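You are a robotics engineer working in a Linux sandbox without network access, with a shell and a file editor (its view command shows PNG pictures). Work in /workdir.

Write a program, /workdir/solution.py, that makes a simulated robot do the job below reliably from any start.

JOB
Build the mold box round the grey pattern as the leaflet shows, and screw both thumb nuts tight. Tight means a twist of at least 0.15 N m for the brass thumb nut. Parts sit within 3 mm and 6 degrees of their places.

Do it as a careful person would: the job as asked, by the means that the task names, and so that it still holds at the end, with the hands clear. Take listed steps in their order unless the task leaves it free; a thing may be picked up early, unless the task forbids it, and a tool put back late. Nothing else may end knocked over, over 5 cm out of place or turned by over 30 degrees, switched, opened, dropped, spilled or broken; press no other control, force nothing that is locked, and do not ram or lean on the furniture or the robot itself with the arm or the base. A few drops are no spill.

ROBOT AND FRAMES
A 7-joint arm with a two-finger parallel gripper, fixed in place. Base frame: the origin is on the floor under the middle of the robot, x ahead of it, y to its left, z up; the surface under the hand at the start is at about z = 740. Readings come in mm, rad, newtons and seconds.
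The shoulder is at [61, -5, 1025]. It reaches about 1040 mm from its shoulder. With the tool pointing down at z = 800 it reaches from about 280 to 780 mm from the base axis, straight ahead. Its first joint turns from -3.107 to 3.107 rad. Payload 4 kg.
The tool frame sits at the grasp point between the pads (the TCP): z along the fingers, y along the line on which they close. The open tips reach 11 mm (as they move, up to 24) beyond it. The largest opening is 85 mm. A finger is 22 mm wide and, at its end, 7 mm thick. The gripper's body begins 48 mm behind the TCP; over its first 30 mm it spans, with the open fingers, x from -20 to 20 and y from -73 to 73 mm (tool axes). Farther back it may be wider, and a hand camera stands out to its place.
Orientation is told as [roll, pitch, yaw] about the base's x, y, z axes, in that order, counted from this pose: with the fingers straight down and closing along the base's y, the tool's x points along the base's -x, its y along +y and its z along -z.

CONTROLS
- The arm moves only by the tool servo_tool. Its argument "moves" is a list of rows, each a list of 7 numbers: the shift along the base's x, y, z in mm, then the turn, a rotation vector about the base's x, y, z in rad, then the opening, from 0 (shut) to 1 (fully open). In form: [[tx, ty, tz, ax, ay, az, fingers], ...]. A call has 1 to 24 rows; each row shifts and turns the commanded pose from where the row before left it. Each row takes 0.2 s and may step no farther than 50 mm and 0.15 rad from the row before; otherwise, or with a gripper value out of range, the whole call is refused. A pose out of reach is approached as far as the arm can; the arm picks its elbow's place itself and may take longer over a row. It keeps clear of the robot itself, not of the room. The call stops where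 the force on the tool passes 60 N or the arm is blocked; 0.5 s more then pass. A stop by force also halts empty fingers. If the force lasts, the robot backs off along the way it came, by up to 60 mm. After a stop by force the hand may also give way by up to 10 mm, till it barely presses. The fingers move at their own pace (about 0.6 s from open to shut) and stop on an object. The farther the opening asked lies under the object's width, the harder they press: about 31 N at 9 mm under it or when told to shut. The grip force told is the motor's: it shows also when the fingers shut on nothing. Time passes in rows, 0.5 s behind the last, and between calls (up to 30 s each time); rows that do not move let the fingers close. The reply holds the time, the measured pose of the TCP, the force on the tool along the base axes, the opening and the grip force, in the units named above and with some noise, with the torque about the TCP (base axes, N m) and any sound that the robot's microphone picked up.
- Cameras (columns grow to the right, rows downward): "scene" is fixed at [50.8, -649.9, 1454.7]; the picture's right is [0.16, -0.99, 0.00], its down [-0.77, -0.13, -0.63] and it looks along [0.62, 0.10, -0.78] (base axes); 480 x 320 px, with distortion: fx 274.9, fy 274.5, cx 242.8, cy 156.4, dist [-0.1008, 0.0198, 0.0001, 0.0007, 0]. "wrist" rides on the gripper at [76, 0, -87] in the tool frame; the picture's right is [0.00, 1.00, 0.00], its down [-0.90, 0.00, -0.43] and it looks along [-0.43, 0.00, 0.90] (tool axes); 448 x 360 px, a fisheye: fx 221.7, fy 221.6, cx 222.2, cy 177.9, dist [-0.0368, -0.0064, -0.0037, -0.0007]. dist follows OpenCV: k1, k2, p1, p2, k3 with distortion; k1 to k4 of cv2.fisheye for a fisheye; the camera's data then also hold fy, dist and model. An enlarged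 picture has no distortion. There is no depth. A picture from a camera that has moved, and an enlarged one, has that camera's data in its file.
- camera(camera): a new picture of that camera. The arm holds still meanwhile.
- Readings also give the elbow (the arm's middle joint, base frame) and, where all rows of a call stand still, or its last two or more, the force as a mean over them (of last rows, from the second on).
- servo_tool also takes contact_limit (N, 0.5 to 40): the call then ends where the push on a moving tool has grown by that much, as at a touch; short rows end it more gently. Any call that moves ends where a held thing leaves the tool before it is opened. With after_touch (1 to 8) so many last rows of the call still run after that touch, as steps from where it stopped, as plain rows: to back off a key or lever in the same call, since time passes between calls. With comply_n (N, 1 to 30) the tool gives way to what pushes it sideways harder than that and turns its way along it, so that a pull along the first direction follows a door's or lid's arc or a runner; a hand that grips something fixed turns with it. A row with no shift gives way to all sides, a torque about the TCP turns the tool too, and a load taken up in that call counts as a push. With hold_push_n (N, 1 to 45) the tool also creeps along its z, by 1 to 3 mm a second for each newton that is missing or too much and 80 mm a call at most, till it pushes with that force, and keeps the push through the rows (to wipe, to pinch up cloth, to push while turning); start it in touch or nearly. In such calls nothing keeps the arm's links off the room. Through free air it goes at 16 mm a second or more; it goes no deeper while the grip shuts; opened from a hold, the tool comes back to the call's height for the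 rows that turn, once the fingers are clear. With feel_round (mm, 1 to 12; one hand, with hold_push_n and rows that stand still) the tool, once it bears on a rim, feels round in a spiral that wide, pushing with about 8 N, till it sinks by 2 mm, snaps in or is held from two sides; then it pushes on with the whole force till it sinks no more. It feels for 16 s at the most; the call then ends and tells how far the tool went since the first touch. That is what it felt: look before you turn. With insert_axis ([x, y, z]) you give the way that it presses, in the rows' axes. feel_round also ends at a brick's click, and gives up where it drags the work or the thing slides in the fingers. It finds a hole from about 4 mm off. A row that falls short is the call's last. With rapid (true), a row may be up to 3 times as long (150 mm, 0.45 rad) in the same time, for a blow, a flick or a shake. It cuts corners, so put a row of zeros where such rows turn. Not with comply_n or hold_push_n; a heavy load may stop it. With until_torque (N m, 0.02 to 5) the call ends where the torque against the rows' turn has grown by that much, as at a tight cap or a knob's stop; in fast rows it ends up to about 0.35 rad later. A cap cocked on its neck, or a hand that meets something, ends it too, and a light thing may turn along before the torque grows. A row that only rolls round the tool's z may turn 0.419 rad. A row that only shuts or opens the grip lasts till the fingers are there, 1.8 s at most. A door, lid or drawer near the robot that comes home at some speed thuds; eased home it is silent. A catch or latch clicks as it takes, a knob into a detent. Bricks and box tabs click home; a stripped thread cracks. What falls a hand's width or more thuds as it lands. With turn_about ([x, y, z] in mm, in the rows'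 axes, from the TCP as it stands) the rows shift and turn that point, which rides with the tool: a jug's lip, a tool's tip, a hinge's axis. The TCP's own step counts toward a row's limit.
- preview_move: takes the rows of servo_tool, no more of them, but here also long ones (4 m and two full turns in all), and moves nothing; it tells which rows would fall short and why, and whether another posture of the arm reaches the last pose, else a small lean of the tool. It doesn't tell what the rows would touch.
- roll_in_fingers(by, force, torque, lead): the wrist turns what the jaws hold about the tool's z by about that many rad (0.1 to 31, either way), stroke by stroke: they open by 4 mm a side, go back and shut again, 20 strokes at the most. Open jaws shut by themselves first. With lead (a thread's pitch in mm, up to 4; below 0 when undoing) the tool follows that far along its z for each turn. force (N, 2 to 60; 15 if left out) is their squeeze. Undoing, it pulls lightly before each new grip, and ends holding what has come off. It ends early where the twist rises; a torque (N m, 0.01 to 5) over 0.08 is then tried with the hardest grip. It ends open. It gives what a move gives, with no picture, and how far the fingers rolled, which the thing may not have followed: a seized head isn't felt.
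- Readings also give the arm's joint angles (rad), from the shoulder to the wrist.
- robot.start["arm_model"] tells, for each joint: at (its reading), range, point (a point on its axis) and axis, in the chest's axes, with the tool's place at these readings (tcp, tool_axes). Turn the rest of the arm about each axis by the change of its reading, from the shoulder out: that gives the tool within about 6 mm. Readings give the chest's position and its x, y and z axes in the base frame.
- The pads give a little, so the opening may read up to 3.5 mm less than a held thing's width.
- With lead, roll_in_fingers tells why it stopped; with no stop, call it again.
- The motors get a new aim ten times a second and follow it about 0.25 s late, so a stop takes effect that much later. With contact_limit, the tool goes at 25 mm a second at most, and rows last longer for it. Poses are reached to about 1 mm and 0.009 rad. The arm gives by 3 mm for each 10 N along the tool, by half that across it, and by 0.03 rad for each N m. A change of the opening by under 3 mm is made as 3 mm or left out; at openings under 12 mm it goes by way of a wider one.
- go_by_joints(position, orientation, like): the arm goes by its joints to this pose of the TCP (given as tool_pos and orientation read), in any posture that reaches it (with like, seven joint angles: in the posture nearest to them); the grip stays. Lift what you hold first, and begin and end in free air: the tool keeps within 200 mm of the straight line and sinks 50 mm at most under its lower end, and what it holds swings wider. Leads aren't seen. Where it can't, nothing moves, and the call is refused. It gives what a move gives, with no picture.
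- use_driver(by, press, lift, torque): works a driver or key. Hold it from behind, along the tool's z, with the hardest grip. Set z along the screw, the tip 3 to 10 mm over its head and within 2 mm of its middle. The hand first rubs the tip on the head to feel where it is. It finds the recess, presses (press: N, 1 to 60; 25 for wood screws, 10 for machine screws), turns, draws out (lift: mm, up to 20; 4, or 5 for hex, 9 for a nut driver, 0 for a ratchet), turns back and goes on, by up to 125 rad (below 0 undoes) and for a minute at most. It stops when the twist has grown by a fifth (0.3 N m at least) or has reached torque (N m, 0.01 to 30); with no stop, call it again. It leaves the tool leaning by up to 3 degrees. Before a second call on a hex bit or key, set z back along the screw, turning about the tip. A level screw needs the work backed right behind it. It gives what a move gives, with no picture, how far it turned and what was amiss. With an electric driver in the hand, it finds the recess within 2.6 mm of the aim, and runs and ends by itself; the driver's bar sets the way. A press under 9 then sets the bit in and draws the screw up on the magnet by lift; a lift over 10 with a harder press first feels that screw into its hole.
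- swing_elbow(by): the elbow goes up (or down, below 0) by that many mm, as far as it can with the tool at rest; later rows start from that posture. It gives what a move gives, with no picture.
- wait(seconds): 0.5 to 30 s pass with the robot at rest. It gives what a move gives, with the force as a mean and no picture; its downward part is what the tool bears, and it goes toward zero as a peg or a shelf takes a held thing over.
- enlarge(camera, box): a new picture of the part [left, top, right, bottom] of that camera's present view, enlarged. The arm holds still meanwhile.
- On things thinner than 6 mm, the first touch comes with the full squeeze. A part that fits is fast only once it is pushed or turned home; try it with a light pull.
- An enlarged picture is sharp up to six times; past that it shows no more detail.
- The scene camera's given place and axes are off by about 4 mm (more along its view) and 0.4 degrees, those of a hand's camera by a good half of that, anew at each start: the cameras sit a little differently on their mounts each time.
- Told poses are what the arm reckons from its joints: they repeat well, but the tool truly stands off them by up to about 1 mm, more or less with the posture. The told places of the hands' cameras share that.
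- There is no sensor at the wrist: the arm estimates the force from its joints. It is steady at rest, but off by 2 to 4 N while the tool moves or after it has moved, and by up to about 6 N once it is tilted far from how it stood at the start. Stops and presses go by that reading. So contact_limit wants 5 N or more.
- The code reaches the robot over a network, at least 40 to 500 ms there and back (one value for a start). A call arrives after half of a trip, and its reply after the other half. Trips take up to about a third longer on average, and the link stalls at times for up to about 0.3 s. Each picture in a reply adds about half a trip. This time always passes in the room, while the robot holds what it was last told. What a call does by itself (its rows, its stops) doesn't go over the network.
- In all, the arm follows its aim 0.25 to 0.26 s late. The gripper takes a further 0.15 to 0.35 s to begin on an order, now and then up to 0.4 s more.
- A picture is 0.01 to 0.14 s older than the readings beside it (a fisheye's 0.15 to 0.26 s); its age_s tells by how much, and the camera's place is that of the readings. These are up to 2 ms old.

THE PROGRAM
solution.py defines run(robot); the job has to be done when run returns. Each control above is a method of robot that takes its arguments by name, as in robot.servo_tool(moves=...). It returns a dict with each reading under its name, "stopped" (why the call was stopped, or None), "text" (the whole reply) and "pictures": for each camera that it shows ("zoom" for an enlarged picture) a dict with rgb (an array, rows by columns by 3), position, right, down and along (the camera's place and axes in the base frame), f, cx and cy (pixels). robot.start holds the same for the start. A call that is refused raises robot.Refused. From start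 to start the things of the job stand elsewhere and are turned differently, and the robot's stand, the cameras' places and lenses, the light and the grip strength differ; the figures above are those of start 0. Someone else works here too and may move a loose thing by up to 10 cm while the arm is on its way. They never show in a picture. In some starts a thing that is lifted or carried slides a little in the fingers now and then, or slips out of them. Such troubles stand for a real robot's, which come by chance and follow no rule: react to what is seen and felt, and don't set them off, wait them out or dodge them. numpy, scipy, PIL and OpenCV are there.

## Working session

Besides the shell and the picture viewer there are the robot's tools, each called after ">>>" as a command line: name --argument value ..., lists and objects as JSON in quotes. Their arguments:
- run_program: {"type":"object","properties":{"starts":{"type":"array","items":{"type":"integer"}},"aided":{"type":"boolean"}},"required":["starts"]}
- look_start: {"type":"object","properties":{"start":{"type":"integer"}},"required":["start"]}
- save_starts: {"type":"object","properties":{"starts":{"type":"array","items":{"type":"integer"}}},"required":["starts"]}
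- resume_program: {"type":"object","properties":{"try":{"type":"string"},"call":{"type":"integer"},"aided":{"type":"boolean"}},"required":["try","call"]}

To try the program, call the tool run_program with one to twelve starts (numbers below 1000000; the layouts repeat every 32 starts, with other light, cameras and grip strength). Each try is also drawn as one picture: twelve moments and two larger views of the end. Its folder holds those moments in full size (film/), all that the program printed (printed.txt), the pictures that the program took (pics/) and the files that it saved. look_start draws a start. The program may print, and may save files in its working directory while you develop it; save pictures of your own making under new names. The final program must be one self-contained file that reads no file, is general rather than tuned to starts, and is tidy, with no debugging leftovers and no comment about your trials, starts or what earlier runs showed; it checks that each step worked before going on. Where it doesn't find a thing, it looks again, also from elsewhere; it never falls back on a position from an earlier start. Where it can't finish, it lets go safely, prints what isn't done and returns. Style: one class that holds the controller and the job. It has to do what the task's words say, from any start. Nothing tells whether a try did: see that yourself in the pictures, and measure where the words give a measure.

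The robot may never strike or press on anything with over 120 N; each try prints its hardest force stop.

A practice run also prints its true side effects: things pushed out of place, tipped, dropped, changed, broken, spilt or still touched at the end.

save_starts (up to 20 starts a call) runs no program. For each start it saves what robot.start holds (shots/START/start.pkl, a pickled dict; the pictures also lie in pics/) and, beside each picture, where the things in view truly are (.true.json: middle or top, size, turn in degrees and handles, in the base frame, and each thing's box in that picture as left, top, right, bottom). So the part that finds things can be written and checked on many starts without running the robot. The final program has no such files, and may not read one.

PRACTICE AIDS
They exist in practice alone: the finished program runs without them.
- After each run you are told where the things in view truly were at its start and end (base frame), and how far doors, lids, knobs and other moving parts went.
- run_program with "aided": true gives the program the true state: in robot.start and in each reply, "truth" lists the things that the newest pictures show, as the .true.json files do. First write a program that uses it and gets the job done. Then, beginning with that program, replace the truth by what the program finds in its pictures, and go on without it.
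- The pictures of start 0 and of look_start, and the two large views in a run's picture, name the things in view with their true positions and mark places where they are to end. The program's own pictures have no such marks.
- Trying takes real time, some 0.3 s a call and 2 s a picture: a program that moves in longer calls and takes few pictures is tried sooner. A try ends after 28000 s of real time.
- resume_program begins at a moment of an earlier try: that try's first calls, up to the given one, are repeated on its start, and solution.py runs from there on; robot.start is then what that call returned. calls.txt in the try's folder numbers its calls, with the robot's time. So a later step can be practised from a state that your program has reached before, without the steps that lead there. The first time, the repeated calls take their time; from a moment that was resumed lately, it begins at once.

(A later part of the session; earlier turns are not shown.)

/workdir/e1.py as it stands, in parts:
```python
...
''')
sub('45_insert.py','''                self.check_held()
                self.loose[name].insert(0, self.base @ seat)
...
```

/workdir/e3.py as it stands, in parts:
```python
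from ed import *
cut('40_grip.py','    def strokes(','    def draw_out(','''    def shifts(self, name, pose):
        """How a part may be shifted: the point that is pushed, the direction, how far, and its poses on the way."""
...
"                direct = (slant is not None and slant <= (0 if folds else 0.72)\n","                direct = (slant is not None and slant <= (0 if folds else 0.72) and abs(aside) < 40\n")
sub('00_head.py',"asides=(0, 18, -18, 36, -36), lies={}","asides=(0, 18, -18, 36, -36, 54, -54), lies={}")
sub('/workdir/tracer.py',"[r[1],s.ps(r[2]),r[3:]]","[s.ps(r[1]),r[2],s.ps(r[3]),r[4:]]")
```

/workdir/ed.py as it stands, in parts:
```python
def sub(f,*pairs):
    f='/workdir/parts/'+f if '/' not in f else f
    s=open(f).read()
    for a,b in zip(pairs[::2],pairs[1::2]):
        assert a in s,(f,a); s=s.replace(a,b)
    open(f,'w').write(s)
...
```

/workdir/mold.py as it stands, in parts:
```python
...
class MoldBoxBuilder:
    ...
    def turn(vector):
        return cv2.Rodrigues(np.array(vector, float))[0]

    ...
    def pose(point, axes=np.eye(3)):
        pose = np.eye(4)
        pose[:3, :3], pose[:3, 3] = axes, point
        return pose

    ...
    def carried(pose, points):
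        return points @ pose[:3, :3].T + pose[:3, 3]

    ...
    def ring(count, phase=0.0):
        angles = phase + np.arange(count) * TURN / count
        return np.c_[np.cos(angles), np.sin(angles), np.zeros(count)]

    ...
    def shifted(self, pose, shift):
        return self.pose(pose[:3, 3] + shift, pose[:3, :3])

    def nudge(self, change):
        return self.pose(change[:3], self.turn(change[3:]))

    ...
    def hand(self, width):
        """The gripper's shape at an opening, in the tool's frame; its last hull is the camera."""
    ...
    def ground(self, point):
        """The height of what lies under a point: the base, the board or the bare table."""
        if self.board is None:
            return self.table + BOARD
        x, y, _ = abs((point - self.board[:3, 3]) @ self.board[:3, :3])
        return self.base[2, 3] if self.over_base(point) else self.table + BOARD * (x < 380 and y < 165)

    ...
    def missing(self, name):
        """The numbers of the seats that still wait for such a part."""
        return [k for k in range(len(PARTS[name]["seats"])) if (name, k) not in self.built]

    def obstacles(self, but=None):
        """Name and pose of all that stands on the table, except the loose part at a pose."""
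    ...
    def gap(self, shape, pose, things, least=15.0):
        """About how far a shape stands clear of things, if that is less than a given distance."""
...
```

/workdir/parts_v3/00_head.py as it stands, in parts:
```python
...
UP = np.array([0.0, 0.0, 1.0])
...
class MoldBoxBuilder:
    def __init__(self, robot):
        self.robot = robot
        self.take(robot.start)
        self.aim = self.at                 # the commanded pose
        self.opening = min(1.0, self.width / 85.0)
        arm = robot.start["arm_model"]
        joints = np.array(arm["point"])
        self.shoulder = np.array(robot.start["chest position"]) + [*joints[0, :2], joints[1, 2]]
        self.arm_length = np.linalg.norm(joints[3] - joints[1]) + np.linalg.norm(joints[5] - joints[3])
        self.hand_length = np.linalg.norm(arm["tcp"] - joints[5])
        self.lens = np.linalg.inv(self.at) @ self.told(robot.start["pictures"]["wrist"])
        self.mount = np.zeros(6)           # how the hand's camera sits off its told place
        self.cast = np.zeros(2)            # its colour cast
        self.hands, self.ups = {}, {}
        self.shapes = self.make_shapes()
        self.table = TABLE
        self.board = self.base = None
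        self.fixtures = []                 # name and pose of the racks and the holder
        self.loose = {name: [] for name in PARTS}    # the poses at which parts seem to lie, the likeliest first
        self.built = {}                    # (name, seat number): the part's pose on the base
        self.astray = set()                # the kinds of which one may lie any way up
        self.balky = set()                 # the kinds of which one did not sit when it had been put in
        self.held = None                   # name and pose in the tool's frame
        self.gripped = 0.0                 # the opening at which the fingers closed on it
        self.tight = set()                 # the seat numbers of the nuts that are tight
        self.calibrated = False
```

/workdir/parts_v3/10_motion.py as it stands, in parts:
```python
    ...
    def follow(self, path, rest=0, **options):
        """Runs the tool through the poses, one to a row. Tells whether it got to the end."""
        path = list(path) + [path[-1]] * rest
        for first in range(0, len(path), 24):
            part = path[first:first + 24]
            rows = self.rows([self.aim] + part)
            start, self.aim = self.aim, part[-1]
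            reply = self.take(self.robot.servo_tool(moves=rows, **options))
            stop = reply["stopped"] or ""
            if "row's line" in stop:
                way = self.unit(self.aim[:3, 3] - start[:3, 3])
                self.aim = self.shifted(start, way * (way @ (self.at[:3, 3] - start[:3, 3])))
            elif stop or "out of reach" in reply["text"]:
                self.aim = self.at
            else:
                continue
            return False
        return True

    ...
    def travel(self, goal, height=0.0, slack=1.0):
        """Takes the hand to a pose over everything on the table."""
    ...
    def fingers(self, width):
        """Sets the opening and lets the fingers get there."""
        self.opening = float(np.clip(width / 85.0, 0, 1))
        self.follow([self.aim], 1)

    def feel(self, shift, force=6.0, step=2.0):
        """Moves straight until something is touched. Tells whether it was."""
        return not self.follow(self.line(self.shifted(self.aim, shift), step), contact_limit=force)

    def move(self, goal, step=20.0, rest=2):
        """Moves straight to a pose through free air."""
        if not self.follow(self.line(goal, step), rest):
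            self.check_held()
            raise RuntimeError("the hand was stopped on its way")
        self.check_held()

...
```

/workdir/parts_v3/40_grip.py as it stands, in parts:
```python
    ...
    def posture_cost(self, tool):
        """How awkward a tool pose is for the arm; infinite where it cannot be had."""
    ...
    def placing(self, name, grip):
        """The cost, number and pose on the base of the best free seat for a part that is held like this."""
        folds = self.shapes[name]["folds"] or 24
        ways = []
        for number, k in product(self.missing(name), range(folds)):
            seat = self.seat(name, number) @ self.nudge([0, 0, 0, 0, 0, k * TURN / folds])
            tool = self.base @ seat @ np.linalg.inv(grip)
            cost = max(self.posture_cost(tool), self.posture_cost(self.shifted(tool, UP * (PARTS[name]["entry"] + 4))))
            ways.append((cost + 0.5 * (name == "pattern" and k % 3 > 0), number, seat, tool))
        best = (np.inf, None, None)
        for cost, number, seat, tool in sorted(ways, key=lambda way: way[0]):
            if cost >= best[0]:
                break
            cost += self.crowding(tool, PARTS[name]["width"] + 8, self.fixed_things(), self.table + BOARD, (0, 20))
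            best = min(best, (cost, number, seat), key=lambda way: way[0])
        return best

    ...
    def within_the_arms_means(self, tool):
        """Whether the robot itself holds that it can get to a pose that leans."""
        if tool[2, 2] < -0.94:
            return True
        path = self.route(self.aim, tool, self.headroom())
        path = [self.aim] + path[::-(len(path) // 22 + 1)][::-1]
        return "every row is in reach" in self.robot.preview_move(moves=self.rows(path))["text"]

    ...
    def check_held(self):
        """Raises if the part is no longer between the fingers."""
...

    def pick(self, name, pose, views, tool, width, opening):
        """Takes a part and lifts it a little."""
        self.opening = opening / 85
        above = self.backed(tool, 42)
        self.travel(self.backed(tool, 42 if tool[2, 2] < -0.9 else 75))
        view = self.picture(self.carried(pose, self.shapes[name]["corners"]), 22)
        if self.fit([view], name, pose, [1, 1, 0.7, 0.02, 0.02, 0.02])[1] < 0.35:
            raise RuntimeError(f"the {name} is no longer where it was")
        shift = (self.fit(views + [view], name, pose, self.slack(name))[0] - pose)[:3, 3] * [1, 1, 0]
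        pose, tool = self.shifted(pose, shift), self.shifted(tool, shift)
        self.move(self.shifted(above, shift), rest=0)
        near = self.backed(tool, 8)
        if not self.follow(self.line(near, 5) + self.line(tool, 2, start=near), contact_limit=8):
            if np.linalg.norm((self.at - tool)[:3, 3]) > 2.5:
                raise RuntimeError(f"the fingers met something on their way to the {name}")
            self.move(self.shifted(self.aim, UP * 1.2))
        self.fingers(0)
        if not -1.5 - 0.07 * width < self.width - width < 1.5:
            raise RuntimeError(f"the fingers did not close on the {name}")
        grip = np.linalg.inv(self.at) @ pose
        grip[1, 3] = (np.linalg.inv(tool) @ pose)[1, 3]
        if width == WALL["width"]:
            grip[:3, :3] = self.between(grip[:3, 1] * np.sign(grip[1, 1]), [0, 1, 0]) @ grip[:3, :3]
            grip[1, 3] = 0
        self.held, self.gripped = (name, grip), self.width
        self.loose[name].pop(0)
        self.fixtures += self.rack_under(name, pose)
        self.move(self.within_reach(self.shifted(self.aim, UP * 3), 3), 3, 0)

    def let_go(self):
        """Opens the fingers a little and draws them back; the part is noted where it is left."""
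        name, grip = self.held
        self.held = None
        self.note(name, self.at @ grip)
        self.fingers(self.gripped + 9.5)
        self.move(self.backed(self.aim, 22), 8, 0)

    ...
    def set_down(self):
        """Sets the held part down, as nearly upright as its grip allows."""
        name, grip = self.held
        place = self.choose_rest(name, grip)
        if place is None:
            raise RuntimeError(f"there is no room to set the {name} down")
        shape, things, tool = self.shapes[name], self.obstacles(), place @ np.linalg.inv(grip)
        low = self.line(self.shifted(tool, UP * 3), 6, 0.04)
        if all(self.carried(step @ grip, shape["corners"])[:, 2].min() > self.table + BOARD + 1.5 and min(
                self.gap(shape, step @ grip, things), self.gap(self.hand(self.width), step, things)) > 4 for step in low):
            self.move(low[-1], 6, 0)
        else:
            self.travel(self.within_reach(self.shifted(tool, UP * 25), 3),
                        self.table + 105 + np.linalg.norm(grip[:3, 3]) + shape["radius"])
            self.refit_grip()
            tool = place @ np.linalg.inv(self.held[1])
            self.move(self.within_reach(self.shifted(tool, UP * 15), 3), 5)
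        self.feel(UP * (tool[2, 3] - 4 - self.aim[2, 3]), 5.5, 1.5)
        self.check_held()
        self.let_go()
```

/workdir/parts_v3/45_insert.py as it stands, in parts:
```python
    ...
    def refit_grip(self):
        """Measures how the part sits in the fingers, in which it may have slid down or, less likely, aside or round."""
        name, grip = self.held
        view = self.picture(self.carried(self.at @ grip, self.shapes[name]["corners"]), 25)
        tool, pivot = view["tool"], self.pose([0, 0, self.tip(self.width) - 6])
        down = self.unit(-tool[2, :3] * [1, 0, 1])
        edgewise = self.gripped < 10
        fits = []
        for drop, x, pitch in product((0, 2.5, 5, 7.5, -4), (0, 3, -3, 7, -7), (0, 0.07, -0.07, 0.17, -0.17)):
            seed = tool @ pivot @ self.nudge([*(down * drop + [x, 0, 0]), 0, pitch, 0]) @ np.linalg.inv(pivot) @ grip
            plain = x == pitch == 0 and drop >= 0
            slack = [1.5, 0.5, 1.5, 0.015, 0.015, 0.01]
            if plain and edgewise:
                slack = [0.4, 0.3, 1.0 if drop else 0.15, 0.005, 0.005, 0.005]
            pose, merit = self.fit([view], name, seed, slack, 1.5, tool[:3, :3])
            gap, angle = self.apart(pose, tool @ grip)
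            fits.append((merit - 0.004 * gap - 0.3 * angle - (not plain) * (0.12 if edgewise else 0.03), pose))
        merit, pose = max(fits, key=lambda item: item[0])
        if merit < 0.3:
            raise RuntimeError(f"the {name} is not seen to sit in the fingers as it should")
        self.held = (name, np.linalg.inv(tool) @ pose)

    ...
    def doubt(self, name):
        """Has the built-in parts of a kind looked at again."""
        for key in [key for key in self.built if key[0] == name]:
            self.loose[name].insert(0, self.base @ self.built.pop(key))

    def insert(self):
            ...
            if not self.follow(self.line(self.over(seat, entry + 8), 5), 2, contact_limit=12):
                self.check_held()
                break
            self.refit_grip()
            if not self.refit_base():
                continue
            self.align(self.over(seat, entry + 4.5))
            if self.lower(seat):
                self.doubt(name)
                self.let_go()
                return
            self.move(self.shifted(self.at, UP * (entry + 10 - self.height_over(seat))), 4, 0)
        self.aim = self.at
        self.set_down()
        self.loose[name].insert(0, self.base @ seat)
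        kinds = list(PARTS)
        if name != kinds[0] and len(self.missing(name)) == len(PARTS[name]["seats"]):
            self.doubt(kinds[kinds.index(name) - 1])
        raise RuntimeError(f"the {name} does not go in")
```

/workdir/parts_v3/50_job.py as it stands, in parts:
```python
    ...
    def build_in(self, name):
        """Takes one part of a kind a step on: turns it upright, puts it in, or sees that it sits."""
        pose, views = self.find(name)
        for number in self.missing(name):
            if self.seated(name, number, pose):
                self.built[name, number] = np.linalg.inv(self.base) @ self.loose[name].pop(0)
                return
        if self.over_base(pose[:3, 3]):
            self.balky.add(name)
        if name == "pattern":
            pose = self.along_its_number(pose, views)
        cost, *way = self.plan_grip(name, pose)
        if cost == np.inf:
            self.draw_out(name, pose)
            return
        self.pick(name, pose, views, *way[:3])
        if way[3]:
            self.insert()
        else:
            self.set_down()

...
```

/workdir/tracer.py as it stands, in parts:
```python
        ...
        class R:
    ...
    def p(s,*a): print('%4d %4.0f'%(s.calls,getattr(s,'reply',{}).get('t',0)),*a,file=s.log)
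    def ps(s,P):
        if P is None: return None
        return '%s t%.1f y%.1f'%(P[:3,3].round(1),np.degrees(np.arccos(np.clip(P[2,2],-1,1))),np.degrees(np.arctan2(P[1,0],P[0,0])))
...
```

```bash
cd /workdir; cat > e4.py <<'E'
from ed import *
sub('00_head.py','''        self.gripped = 0.0                 # the opening at which the fingers closed on it
''','''        self.gripped = 0.0                 # the opening at which the fingers closed on it
        self.jolted = False                # whether it has met anything since
''')
sub('10_motion.py','''            stop = reply["stopped"] or ""
''','''            stop = reply["stopped"] or ""
            self.jolted |= bool(stop)
''')
sub('45_insert.py','''            fits.append((merit - 0.004 * gap - 0.3 * angle - (not plain) * (0.12 if edgewise else 0.03), pose))
''','''            fits.append((merit - 0.004 * gap - 0.3 * angle - (not plain) * unlikely, pose))
''','''        edgewise = self.gripped < 10
''','''        edgewise = self.gripped < 10
        unlikely = (0.12 if self.jolted else 0.3) if edgewise else 0.03
''','''                self.doubt(name)
                self.let_go()
''','''                self.let_go()
                self.doubt(name)
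''')
sub('40_grip.py','def pick(self, name, pose, views, tool, width, opening):','def pick(self, name, pose, views, tool, width, opening, direct):',
'''            self.move(self.shifted(self.aim, UP * 1.2))
        self.fingers(0)
''','''            self.move(self.shifted(self.aim, UP * 1.2))
        elif not direct:
            wide, shut = (self.carried(tool, self.hand(w)["corners"])[:, 2].min() for w in (opening, width))
            if shut < self.ground(pose[:3, 3]) + 2.5:
                felt = self.feel(UP * (shut - wide - 4.5), 6, 1)
                self.move(self.shifted(self.aim, UP * (wide - shut + 0.3)) if felt else tool)
        self.fingers(0)
''',
"        self.held, self.gripped = (name, grip), self.width\n","        self.held, self.gripped, self.jolted = (name, grip), self.width, False\n",
'''            ways.append((cost + 0.5 * (name == "pattern" and k % 3 > 0), number, seat, tool))
''','''            taken = any(np.linalg.norm((self.base @ seat - other)[:2, 3]) < 8 for other in self.loose[name][:1])
            ways.append((cost + 0.5 * (name == "pattern" and k % 3 > 0) + 2 * taken, number, seat, tool))
''')
sub('50_job.py',"self.pick(name, pose, views, *way[:3])","self.pick(name, pose, views, *way)")
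E
PYTHONPATH=.:$PYTHONPATH python e4.py && sh build.sh; cat > faults.py <<'E'
"""dev only: drops parts on purpose"""
import numpy as np, zlib
from mold import *
def make(T,P,onbase=0.15):
  class F(T):
    def __init__(s,*a):
        super().__init__(*a); s.rng=np.random.default_rng(zlib.crc32(s.robot.start['pictures']['wrist']['rgb'].tobytes())); s.todo={k for k,p in P.items() if s.rng.random()<p}; s.p('FAULTS',s.todo)
    def examine(s,n,g):
        r=super().examine(n,g)
        if r and n=='pattern' and 'flip' in s.todo:
            s.todo.discard('flip'); s.p('FAULT flip'); s.astray.add(n); return r[0]@s.nudge([0,0,0,np.pi,0,0]),r[1]
        return r
    def insert(s):
        n=s.held[0]
        if n in s.todo and (len(s.missing(n))==1 or s.rng.random()<.5):
            s.todo.discard(n); R=s.rng
            for k in range(200):
                if R.random()<onbase: p=s.carried(s.base,np.r_[R.uniform(-90,90),R.uniform(-60,60),110]); tilt=R.uniform(0,.2)
                else: p=np.r_[s.at[:2,3]+R.uniform(-70,70,2),s.table+R.uniform(85,125)]; tilt=R.uniform(.5,.9)
                ax=s.at[:3,0]*R.choice([-1,1]) if n in('blue wall','orange wall','bar') else s.ring(1,R.uniform(0,7))[0]
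                g=s.pose(p,s.turn(ax*tilt)@s.at[:3,:3])
                if s.posture_cost(g)<9 and s.gap(s.hand(60),g,s.obstacles())>10 and s.gap(s.shapes[n],g@s.held[1],s.obstacles())>6 and s.within_the_arms_means(g): break
            else: return super().insert()
            s.travel(g,slack=5); s.p('FAULT drop',n,s.ps(g)); s.fingers(s.width+20); s.fingers(0); s.check_held()
        super().insert()
  return F
E
cat > solution.py <<'E'
import sys; sys.path.insert(0,'/workdir')
import tracer, faults
from mold import MoldBoxBuilder
def run(robot):
    faults.make(tracer.make(MoldBoxBuilder),{'flip':.3,'pattern':.4,'blue wall':.7,'orange wall':.7,'bar':.6,'nut':.4,'cone':.5})(robot).run()
E
cat dev_solution.py; python -c "import faults"
```

```text
import sys; sys.path.insert(0,'/workdir')
from mold import MoldBoxBuilder
import tracer
def run(robot):
    tracer.make(MoldBoxBuilder)(robot).run()
```

>>> run_program --starts '[32,33,34,37,41,42]' --aided true

```text
start 32: the program ran to its end; ended at 1962 s after 959 calls; force stops 0; side effects: none; picture: runs/019_start32/film.png
truly, at the start (base frame, mm): grooved mold base middle [465.0, -508.0, 789.0], turned -135.0 degrees; grey hexagon pattern middle [397.0, -379.0, 757.0], turned 124.0 degrees; blue mold wall middle [600.0, -373.0, 771.0], turned -135.0 degrees; orange mold wall middle [373.0, -635.0, 771.0], turned -45.0 degrees; blue mold wall middle [646.0, -419.0, 771.0], turned -135.0 degrees; orange mold wall middle [330.0, -679.0, 771.0], turned -45.0 degrees; black clamp bar middle [518.0, -605.0, 754.0], turned -135.0 degrees; white pouring cone middle [468.0, -354.0, 767.0], turned -112.0 degrees; brass thumb nut middle [403.0, -260.0, 747.0], turned -98.0 degrees; brass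 thumb nut middle [309.0, -441.0, 747.0], turned 58.0 degrees; brown project board middle [486.0, -529.0, 750.0], turned -135.0 degrees
truly, at the end (base frame, mm): grooved mold base middle [462.0, -505.0, 789.0], turned -134.0 degrees; grey hexagon pattern middle [462.0, -506.0, 769.0], turned 46.0 degrees; blue mold wall middle [435.0, -479.0, 783.0], turned 46.0 degrees; orange mold wall middle [434.0, -535.0, 783.0], turned -44.0 degrees; blue mold wall middle [515.0, -556.0, 762.0], turned -134.0 degrees; orange mold wall middle [490.0, -476.0, 783.0], turned -44.0 degrees; black clamp bar middle [400.0, -467.0, 762.0], turned -133.0 degrees; white pouring cone middle [468.0, -354.0, 767.0], turned -112.0 degrees; brass thumb nut middle [403.0, -260.0, 747.0], turned -98.0 degrees; brass thumb nut middle [309.0, -441.0, 747.0], turned 58.0 degrees
truly, parts that move: brown kit box inner wall turns from 90 (shut) to 0 (open) degrees: -0 at the start, -0 to -0 on the way, -0 at the end; brown kit box left front ear turns from 90 (shut) to 0 (open) degrees: -0 at the start, -0 to -0 on the way, -0 at the end
While trying to put in pattern 1: the pattern slipped out of the fingers.
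While trying to put in blue wall 2: the blue wall slipped out of the fingers.
While trying to put in orange wall 1: the orange wall slipped out of the fingers.
While trying to put in orange wall 1: the orange wall slipped out of the fingers.
While trying to put in orange wall 1: the orange wall cannot be put in as it is held.
While trying to put in bar 1: the fingers did not close on the bar.
While trying to put in bar 1: the bar slipped out of the fingers.
While trying to put in bar 1: there is no room to grip the bar.
While trying to put in bar 1: there is no room to grip the bar.
While trying to put in bar 1: the arm did not get to where it should.
While trying to put in bar 1: the arm did not get to where it should.
While trying to put in bar 1: the arm did not get to where it should.
While trying to put in bar 1: the arm did not get to where it should.
While trying to put in bar 1: the arm did not get to where it should.
While trying to put in bar 1: the arm did not get to where it should.
While trying to put in bar 1: the arm did not get to where it should.
While trying to put in bar 1: the arm did not get to where it should.
While trying to put in bar 1: the arm did not get to where it should.
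Not done: put in bar 1, put in nut 1, put in nut 2, tighten nut 1, tighten nut 2, put in cone 1.

start 33: the program ran to its end; ended at 1373 s after 578 calls; force stops 0; side effects: none; picture: runs/019_start33/film.png
truly, at the start (base frame, mm): grooved mold base middle [438.0, -452.0, 789.0], turned 66.0 degrees; grey hexagon pattern middle [571.0, -269.0, 757.0], turned 55.0 degrees; blue mold wall middle [600.0, -303.0, 771.0], turned -135.0 degrees; orange mold wall middle [373.0, -564.0, 771.0], turned -45.0 degrees; blue mold wall middle [646.0, -349.0, 771.0], turned -135.0 degrees; orange mold wall middle [330.0, -608.0, 771.0], turned -45.0 degrees; black clamp bar middle [340.0, -682.0, 754.0], turned 146.0 degrees; white pouring cone middle [256.0, -400.0, 758.0], turned -121.0 degrees; brass thumb nut middle [310.0, -252.0, 747.0], turned 103.0 degrees; brass thumb nut middle [625.0, -231.0, 756.0], turned 35.0 degrees; brown project board middle [486.0, -458.0, 750.0], turned -135.0 degrees
truly, at the end (base frame, mm): grooved mold base middle [436.0, -482.0, 789.0], turned 53.0 degrees; grey hexagon pattern middle [437.0, -482.0, 769.0], turned 53.0 degrees; blue mold wall middle [402.0, -455.0, 782.0], turned 53.0 degrees; orange mold wall middle [373.0, -564.0, 771.0], turned -45.0 degrees; blue mold wall middle [497.0, -527.0, 762.0], turned 53.0 degrees; orange mold wall middle [329.0, -608.0, 771.0], turned -45.0 degrees; black clamp bar middle [340.0, -682.0, 754.0], turned 146.0 degrees; white pouring cone middle [256.0, -400.0, 758.0], turned -121.0 degrees; brass thumb nut middle [310.0, -252.0, 747.0], turned 103.0 degrees; brass thumb nut middle [625.0, -231.0, 756.0], turned 35.0 degrees; brown project board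 middle [486.0, -458.0, 750.0], turned -135.0 degrees; leaflet middle [680.0, -660.0, 873.0], turned -135.0 degrees
truly, parts that move: brown kit box inner wall turns from 90 (shut) to 0 (open) degrees: -0 at the start, -0 to -0 on the way, -0 at the end
While trying to put in pattern 1: the pattern slipped out of the fingers.
While trying to put in pattern 1: the pattern slipped out of the fingers.
While trying to put in blue wall 2: the blue wall is not seen to sit in the fingers as it should.
While trying to put in blue wall 2: there is no room to grip the blue wall.
While trying to put in blue wall 2: there is no room to grip the blue wall.
While trying to put in blue wall 2: there is no room to grip the blue wall.
While trying to put in blue wall 2: there is no room to grip the blue wall.
While trying to put in blue wall 2: there is no room to grip the blue wall.
While trying to put in blue wall 2: the blue wall is no longer where it was.
While trying to put in blue wall 2: there is no room to grip the blue wall.
While trying to put in blue wall 2: the blue wall is no longer where it was.
While trying to put in blue wall 2: the blue wall is no longer where it was.
While trying to put in blue wall 2: there is no room to grip the blue wall.
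While trying to put in blue wall 2: the fingers did not close on the blue wall.
Not done: put in blue wall 2, put in orange wall 1, put in orange wall 2, put in bar 1, put in nut 1, put in nut 2, tighten nut 1, tighten nut 2, put in cone 1.

start 34: the program ran to its end; ended at 350 s after 292 calls; force stops 0; side effects: none; picture: runs/019_start34/film.png
truly, at the start (base frame, mm): grooved mold base middle [638.0, 20.0, 789.0], turned -90.0 degrees; grey hexagon pattern middle [477.0, 241.0, 748.0], turned 149.0 degrees; blue mold wall middle [638.0, 210.0, 771.0], turned -90.0 degrees; orange mold wall middle [663.0, -135.0, 771.0], turned 0.0 degrees; blue mold wall middle [703.0, 210.0, 771.0], turned -90.0 degrees; orange mold wall middle [663.0, -197.0, 771.0], turned 0.0 degrees; black clamp bar middle [765.0, 5.0, 754.0], turned -112.0 degrees; white pouring cone middle [490.0, -39.0, 752.0], turned 44.0 degrees; brass thumb nut middle [504.0, 156.0, 756.0], turned 79.0 degrees; brass thumb nut middle [497.0, -134.0, 752.0], turned 60.0 degrees; brown project board middle [668.0, 20.0, 750.0], turned -90.0 degrees
truly, at the end (base frame, mm): grooved mold base middle [638.0, 20.0, 789.0], turned -90.0 degrees; grey hexagon pattern middle [477.0, 241.0, 748.0], turned 149.0 degrees; blue mold wall middle [638.0, 210.0, 771.0], turned -90.0 degrees; orange mold wall middle [663.0, -135.0, 771.0], turned 0.0 degrees; blue mold wall middle [703.0, 210.0, 771.0], turned -90.0 degrees; orange mold wall middle [663.0, -197.0, 771.0], turned 0.0 degrees; black clamp bar middle [765.0, 5.0, 754.0], turned -112.0 degrees; white pouring cone middle [490.0, -39.0, 752.0], turned 44.0 degrees; brass thumb nut middle [504.0, 156.0, 756.0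], turned 79.0 degrees; brass thumb nut middle [497.0, -134.0, 752.0], turned 60.0 degrees; brown project board middle [668.0, 20.0, 750.0], turned -90.0 degrees; white tub middle [738.0, 436.0, 751.0], turned -90.0 degrees; black packet middle [653.0, 474.0, 749.0], turned -87.0 degrees; small red hexagon middle [563.0, 480.0, 748.0], turned -90.0 degrees; gold tub middle [738.0, 496.0, 751.0], turned -90.0 degrees; leaflet middle [947.0, -13.0, 873.0], turned -90.0 degrees
truly, parts that move: brown kit box inner wall turns from 90 (shut) to 0 (open) degrees: -0 at the start, -0 to -0 on the way, -0 at the end
While trying to find the parts: the arm did not get to where it should.
While trying to find the parts: the arm did not get to where it should.
While trying to find the parts: the arm did not get to where it should.
While trying to find the parts: the arm did not get to where it should.
While trying to find the parts: the arm did not get to where it should.
While trying to find the parts: the arm did not get to where it should.
While trying to find the parts: the arm did not get to where it should.
While trying to find the parts: the arm did not get to where it should.
While trying to find the parts: the arm did not get to where it should.
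While trying to find the parts: the arm did not get to where it should.
While trying to find the parts: the arm did not get to where it should.
While trying to find the parts: the arm did not get to where it should.
While trying to find the parts: the arm did not get to where it should.
While trying to find the parts: the arm did not get to where it should.
While trying to find the parts: the arm did not get to where it should.
While trying to find the parts: the arm did not get to where it should.
While trying to find the parts: the arm did not get to where it should.
While trying to find the parts: the arm did not get to where it should.
While trying to find the parts: the arm did not get to where it should.
While trying to find the parts: the arm did not get to where it should.
Not done: find the parts, put in pattern 1, put in blue wall 1, put in blue wall 2, put in orange wall 1, put in orange wall 2, put in bar 1, put in nut 1, put in nut 2, tighten nut 1, tighten nut 2, put in cone 1.

start 37: the program ran to its end; ended at 636 s after 318 calls; force stops 0; side effects: none; picture: runs/019_start37/film.png
truly, at the start (base frame, mm): grooved mold base middle [395.0, -508.0, 789.0], turned -135.0 degrees; grey hexagon pattern middle [170.0, -471.0, 748.0], turned -140.0 degrees; blue mold wall middle [529.0, -373.0, 771.0], turned -135.0 degrees; orange mold wall middle [303.0, -635.0, 771.0], turned -45.0 degrees; blue mold wall middle [575.0, -419.0, 771.0], turned -135.0 degrees; orange mold wall middle [259.0, -679.0, 771.0], turned -45.0 degrees; black clamp bar middle [436.0, -641.0, 754.0], turned 36.0 degrees; white pouring cone middle [281.0, -359.0, 758.0], turned 160.0 degrees; brass thumb nut middle [477.0, -289.0, 756.0], turned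 168.0 degrees; brass thumb nut middle [416.0, -221.0, 747.0], turned 25.0 degrees; small red hexagon middle [667.0, -129.0, 748.0], turned -135.0 degrees; black packet middle [726.0, -197.0, 749.0], turned -132.0 degrees
truly, at the end (base frame, mm): grooved mold base middle [395.0, -507.0, 789.0], turned -135.0 degrees; grey hexagon pattern middle [395.0, -507.0, 769.0], turned -134.0 degrees; blue mold wall middle [368.0, -480.0, 783.0], turned 45.0 degrees; orange mold wall middle [303.0, -635.0, 771.0], turned -45.0 degrees; blue mold wall middle [638.0, -399.0, 751.0], turned -135.0 degrees; orange mold wall middle [259.0, -679.0, 771.0], turned -45.0 degrees; black clamp bar middle [437.0, -641.0, 754.0], turned 36.0 degrees; white pouring cone middle [281.0, -359.0, 758.0], turned 160.0 degrees; brass thumb nut middle [478.0, -289.0, 756.0], turned 168.0 degrees; brass thumb nut middle [416.0, -221.0, 747.0], turned 25.0 degrees; white tub middle [759.0, -284.0, 751.0], turned -135.0 degrees; black packet middle [726.0, -197.0, 749.0], turned -132.0 degrees; gold tub middle [802.0, -242.0, 751.0], turned -135.0 degrees; small red hexagon middle [667.0, -129.0, 748.0], turned -135.0 degrees; brown kit box inner wall middle [804.0, -141.0, 741.0], turned to -0.0 degrees (shut 90.0, open 0.0); brown project board middle [416.0, -529.0, 750.0], turned -135.0 degrees
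truly, parts that move: brown kit box inner wall turns from 90 (shut) to 0 (open) degrees: -0 at the start, -0 to -0 on the way, -0 at the end; brown kit box left front ear turns from 90 (shut) to 0 (open) degrees: -0 at the start, -0 to -0 on the way, -0 at the end; brown kit box wall top turns from 90 (shut) to 0 (open) degrees: -0 at the start, -0 to -0 on the way, -0 at the end
While trying to put in blue wall 2: the blue wall slipped out of the fingers.
Not done: put in blue wall 2, put in orange wall 1, put in orange wall 2, put in bar 1, put in nut 1, put in nut 2, tighten nut 1, tighten nut 2, put in cone 1.

start 41: the program ran to its end; ended at 2019 s after 813 calls; force stops 0; side effects: none; picture: runs/019_start41/film.png
truly, at the start (base frame, mm): grooved mold base middle [465.0, -437.0, 789.0], turned -135.0 degrees; grey hexagon pattern middle [610.0, -216.0, 757.0], turned 33.0 degrees; blue mold wall middle [600.0, -303.0, 771.0], turned -135.0 degrees; orange mold wall middle [373.0, -564.0, 771.0], turned -45.0 degrees; blue mold wall middle [646.0, -349.0, 771.0], turned -135.0 degrees; orange mold wall middle [330.0, -608.0, 771.0], turned -45.0 degrees; black clamp bar middle [550.0, -522.0, 754.0], turned -135.0 degrees; white pouring cone middle [265.0, -434.0, 758.0], turned 146.0 degrees; brass thumb nut middle [293.0, -327.0, 747.0], turned -131.0 degrees; brass thumb nut middle [221.0, -502.0, 756.0], turned -140.0 degrees; small red hexagon middle [738.0, -59.0, 748.0], turned -135.0 degrees; black packet middle [797.0, -127.0, 749.0], turned -132.0 degrees
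truly, at the end (base frame, mm): grooved mold base middle [465.0, -437.0, 789.0], turned -135.0 degrees; grey hexagon pattern middle [466.0, -437.0, 769.0], turned 45.0 degrees; blue mold wall middle [439.0, -410.0, 783.0], turned 45.0 degrees; orange mold wall middle [437.0, -466.0, 783.0], turned -45.0 degrees; blue mold wall middle [492.0, -464.0, 783.0], turned 45.0 degrees; orange mold wall middle [495.0, -408.0, 783.0], turned -45.0 degrees; black clamp bar middle [433.0, -498.0, 797.0], turned -135.0 degrees; white pouring cone middle [265.0, -434.0, 758.0], turned 146.0 degrees; brass thumb nut middle [293.0, -327.0, 747.0], turned -131.0 degrees; brass thumb nut middle [221.0, -502.0, 756.0], turned -140.0 degrees; leaflet middle [674.0, -667.0, 873.0], turned -134.0 degrees; brown project board middle [486.0, -458.0, 750.0], turned -135.0 degrees; white tub middle [830.0, -214.0, 751.0], turned -135.0 degrees
truly, parts that move: brown kit box inner wall turns from 90 (shut) to 0 (open) degrees: -0 at the start, -0 to -0 on the way, -0 at the end; brown kit box wall top turns from 90 (shut) to 0 (open) degrees: -0 at the start, -0 to -0 on the way, -0 at the end
While trying to put in blue wall 1: the blue wall slipped out of the fingers.
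While trying to put in orange wall 2: the orange wall slipped out of the fingers.
While trying to put in orange wall 2: the orange wall is no longer where it was.
While trying to put in bar 1: the bar slipped out of the fingers.
While trying to put in bar 1: there is no room to grip the bar.
While trying to put in bar 1: there is no room to grip the bar.
While trying to put in bar 1: there is no room to grip the bar.
While trying to put in bar 1: there is no room to grip the bar.
While trying to put in bar 1: there is no room to grip the bar.
While trying to put in bar 1: there is no room to grip the bar.
While trying to put in bar 1: the fingers did not get hold of the bar.
While trying to put in bar 1: there is no room to grip the bar.
While trying to put in bar 1: the fingers did not get hold of the bar.
While trying to put in bar 1: there is no room to grip the bar.
While trying to put in bar 1: there is no room to grip the bar.
While trying to put in bar 1: the fingers did not get hold of the bar.
While trying to put in bar 1: there is no room to grip the bar.
While trying to put in bar 1: the fingers did not get hold of the bar.
While trying to put in bar 1: there is no room to grip the bar.
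While trying to put in bar 1: the fingers did not get hold of the bar.
While trying to put in bar 1: there is no room to grip the bar.
While trying to put in bar 1: the fingers did not get hold of the bar.
While trying to put in bar 1: the fingers did not get hold of the bar.
Not done: put in bar 1, put in nut 1, put in nut 2, tighten nut 1, tighten nut 2, put in cone 1.

start 42: the program ran to its end; ended at 785 s after 383 calls; force stops 0; side effects: none; picture: runs/019_start42/film.png
truly, at the start (base frame, mm): grooved mold base middle [638.0, 120.0, 789.0], turned -90.0 degrees; grey hexagon pattern middle [450.0, 146.0, 748.0], turned 171.0 degrees; blue mold wall middle [638.0, 310.0, 771.0], turned -90.0 degrees; orange mold wall middle [663.0, -35.0, 771.0], turned 0.0 degrees; blue mold wall middle [703.0, 310.0, 771.0], turned -90.0 degrees; orange mold wall middle [663.0, -97.0, 771.0], turned 0.0 degrees; black clamp bar middle [751.0, -121.0, 754.0], turned -83.0 degrees; white pouring cone middle [539.0, -103.0, 767.0], turned -131.0 degrees; brass thumb nut middle [449.0, -10.0, 747.0], turned 23.0 degrees; brass thumb nut middle [543.0, 29.0, 756.0], turned -152.0 degrees; brown project board middle [668.0, 120.0, 750.0], turned -90.0 degrees; small red hexagon middle [563.0, 580.0, 748.0], turned -90.0 degrees; black packet middle [653.0, 574.0, 749.0], turned -87.0 degrees
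truly, at the end (base frame, mm): grooved mold base middle [638.0, 120.0, 789.0], turned -90.0 degrees; grey hexagon pattern middle [639.0, 120.0, 769.0], turned 90.0 degrees; blue mold wall middle [600.0, 119.0, 783.0], turned -90.0 degrees; orange mold wall middle [667.0, -31.0, 774.0], turned 1.0 degrees; blue mold wall middle [676.0, 120.0, 783.0], turned -90.0 degrees; orange mold wall middle [638.0, -59.0, 755.0], turned 0.0 degrees; black clamp bar middle [751.0, -121.0, 754.0], turned -83.0 degrees; white pouring cone middle [539.0, -103.0, 767.0], turned -131.0 degrees; brass thumb nut middle [449.0, -10.0, 747.0], turned 23.0 degrees; brass thumb nut middle [543.0, 29.0, 756.0], turned -152.0 degrees; brown project board middle [668.0, 120.0, 750.0], turned -90.0 degrees; leaflet middle [942.0, 166.0, 873.0], turned -90.0 degrees
While trying to put in blue wall 2: the blue wall slipped out of the fingers.
While trying to put in orange wall 1: the orange wall slipped out of the fingers.
While trying to put in orange wall 1: the orange wall slipped out of the fingers.
While trying to put in orange wall 1: there is no room to grip the orange wall.
While trying to put in orange wall 1: there is no room to grip the orange wall.
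While trying to put in orange wall 1: there is no room to grip the orange wall.
While trying to put in orange wall 1: there is no room to grip the orange wall.
While trying to put in orange wall 1: there is no room to grip the orange wall.
Not done: put in orange wall 1, put in orange wall 2, put in bar 1, put in nut 1, put in nut 2, tighten nut 1, tighten nut 2, put in cone 1.
```

```bash
cd /workdir; head -22 runs/019_start34/log.txt | cut -c1-330; sed -n 1,30p runs/019_start34/calls.txt | cut -c1-100 | tr '\n' ';'
```

```text
   0    0 FAULTS {'nut', 'blue wall', 'pattern', 'orange wall'}
   2    4 find_base [718.  84. 765.] [637.4  19.6 765. ] t0.0 y90.0
  11   23   stop touch [637.0, 19.5, 784.9] [0.2, -2.3, 0.2]
  12   28 calibrated [638.   19.5 765.1] t0.1 y90.0 table 740.07 [ 0.24 -0.22  0.5   1.27 -1.6  -1.06] [0.01 0.01] ERR [ 0.   -0.51  0.07] y0.0 tilt 0
  19   35   <servo_tool> ['out of reach, approached as far as the arm can: row 4 (row 4: joint 1 at its end (1 is at the shoulder); short by 24.0 mm and 0.017 rad)'] [622.4, 229.3, 1030.9]
  20   38   <swing_elbow> ['out of reach, approached as far as the arm can: row 1'] [622.4, 229.4, 1031.4]
  21   39   <servo_tool> ['out of reach, approached as far as the arm can: row 1 (row 1: joint 1 at its end (1 is at the shoulder); short by 41.0 mm and 0.035 rad)'] [625.4, 228.3, 1031.0]
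  22   39   <swing_elbow> ['out of reach, approached as far as the arm can: row 1'] [625.3, 228.4, 1031.2]
  23   40   <servo_tool> ['out of reach, approached as far as the arm can: row 1 (row 1: joint 1 at its end (1 is at the shoulder); short by 41.0 mm and 0.035 rad)'] [628.7, 227.9, 1031.4]
  24   41   <swing_elbow> ['out of reach, approached as far as the arm can: row 1'] [628.6, 227.8, 1031.7]
  24   42 !!! While trying to find the parts: the arm did not get to where it should.
  24   42 recover
  26   43   <servo_tool> ['out of reach, approached as far as the arm can: row 2 (row 2: joint 1 at its end (1 is at the shoulder); short by 7.0 mm and 0.017 rad)'] [628.6, 225.7, 1039.3]
  33   52   <servo_tool> ['out of reach, approached as far as the arm can: row 4 (row 4: joint 1 at its end (1 is at the shoulder); short by 24.0 mm and 0.017 rad)'] [623.9, 229.3, 1029.8]
  34   54   <swing_elbow> ['out of reach, approached as far as the arm can: row 1'] [623.7, 229.6, 1030.3]
  35   55   <servo_tool> ['out of reach, approached as far as the arm can: row 1 (row 1: joint 1 at its end (1 is at the shoulder); short by 41.0 mm and 0.035 rad)'] [626.4, 229.1, 1030.4]
  36   56   <swing_elbow> ['out of reach, approached as far as the arm can: row 1'] [626.5, 229.1, 1030.1]
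  37   57   <servo_tool> ['out of reach, approached as far as the arm can: row 1 (row 1: joint 1 at its end (1 is at the shoulder); short by 41.0 mm and 0.035 rad)'] [629.7, 227.3, 1030.7]
  38   58   <swing_elbow> ['out of reach, approached as far as the arm can: row 1'] [629.6, 227.5, 1030.6]
  38   59 !!! While trying to find the parts: the arm did not get to where it should.
  38   59 recover
  40   60   <servo_tool> ['out of reach, approached as far as the arm can: row 1 (row 1: joint 1 at its end (1 is at the shoulder); short by 4.0 mm and 0.0 rad)'] [630.1, 225.2, 1036.9]
1 3.6 s servo_tool;2 3.7 s enlarge;3 8.2 s servo_tool;4 8.3 s enlarge;5 12.0 s servo_tool;6 12.1 s enlarge;7 15.7 s servo_tool;8 15.8 s enlarge;9 21.4 s servo_tool;10 23.3 s servo_tool;11 26.2 s servo_tool;12 27.5 s servo_tool;13 30.7 s servo_tool;14 30.8 s enlarge;15 33.0 s servo_tool;16 33.1 s enlarge;17 35.4 s servo_tool;18 35.5 s enlarge;19 37.5 s servo_tool;20 38.6 s swing_elbow;21 39.4 s servo_tool;22 40.3 s swing_elbow;23 41.1 s servo_tool;24 42.0 s swing_elbow;25 43.0 s servo_tool;26 44.0 s servo_tool;27 47.4 s servo_tool;28 47.5 s enlarge;29 49.8 s servo_tool;30 49.9 s enlarge;
```

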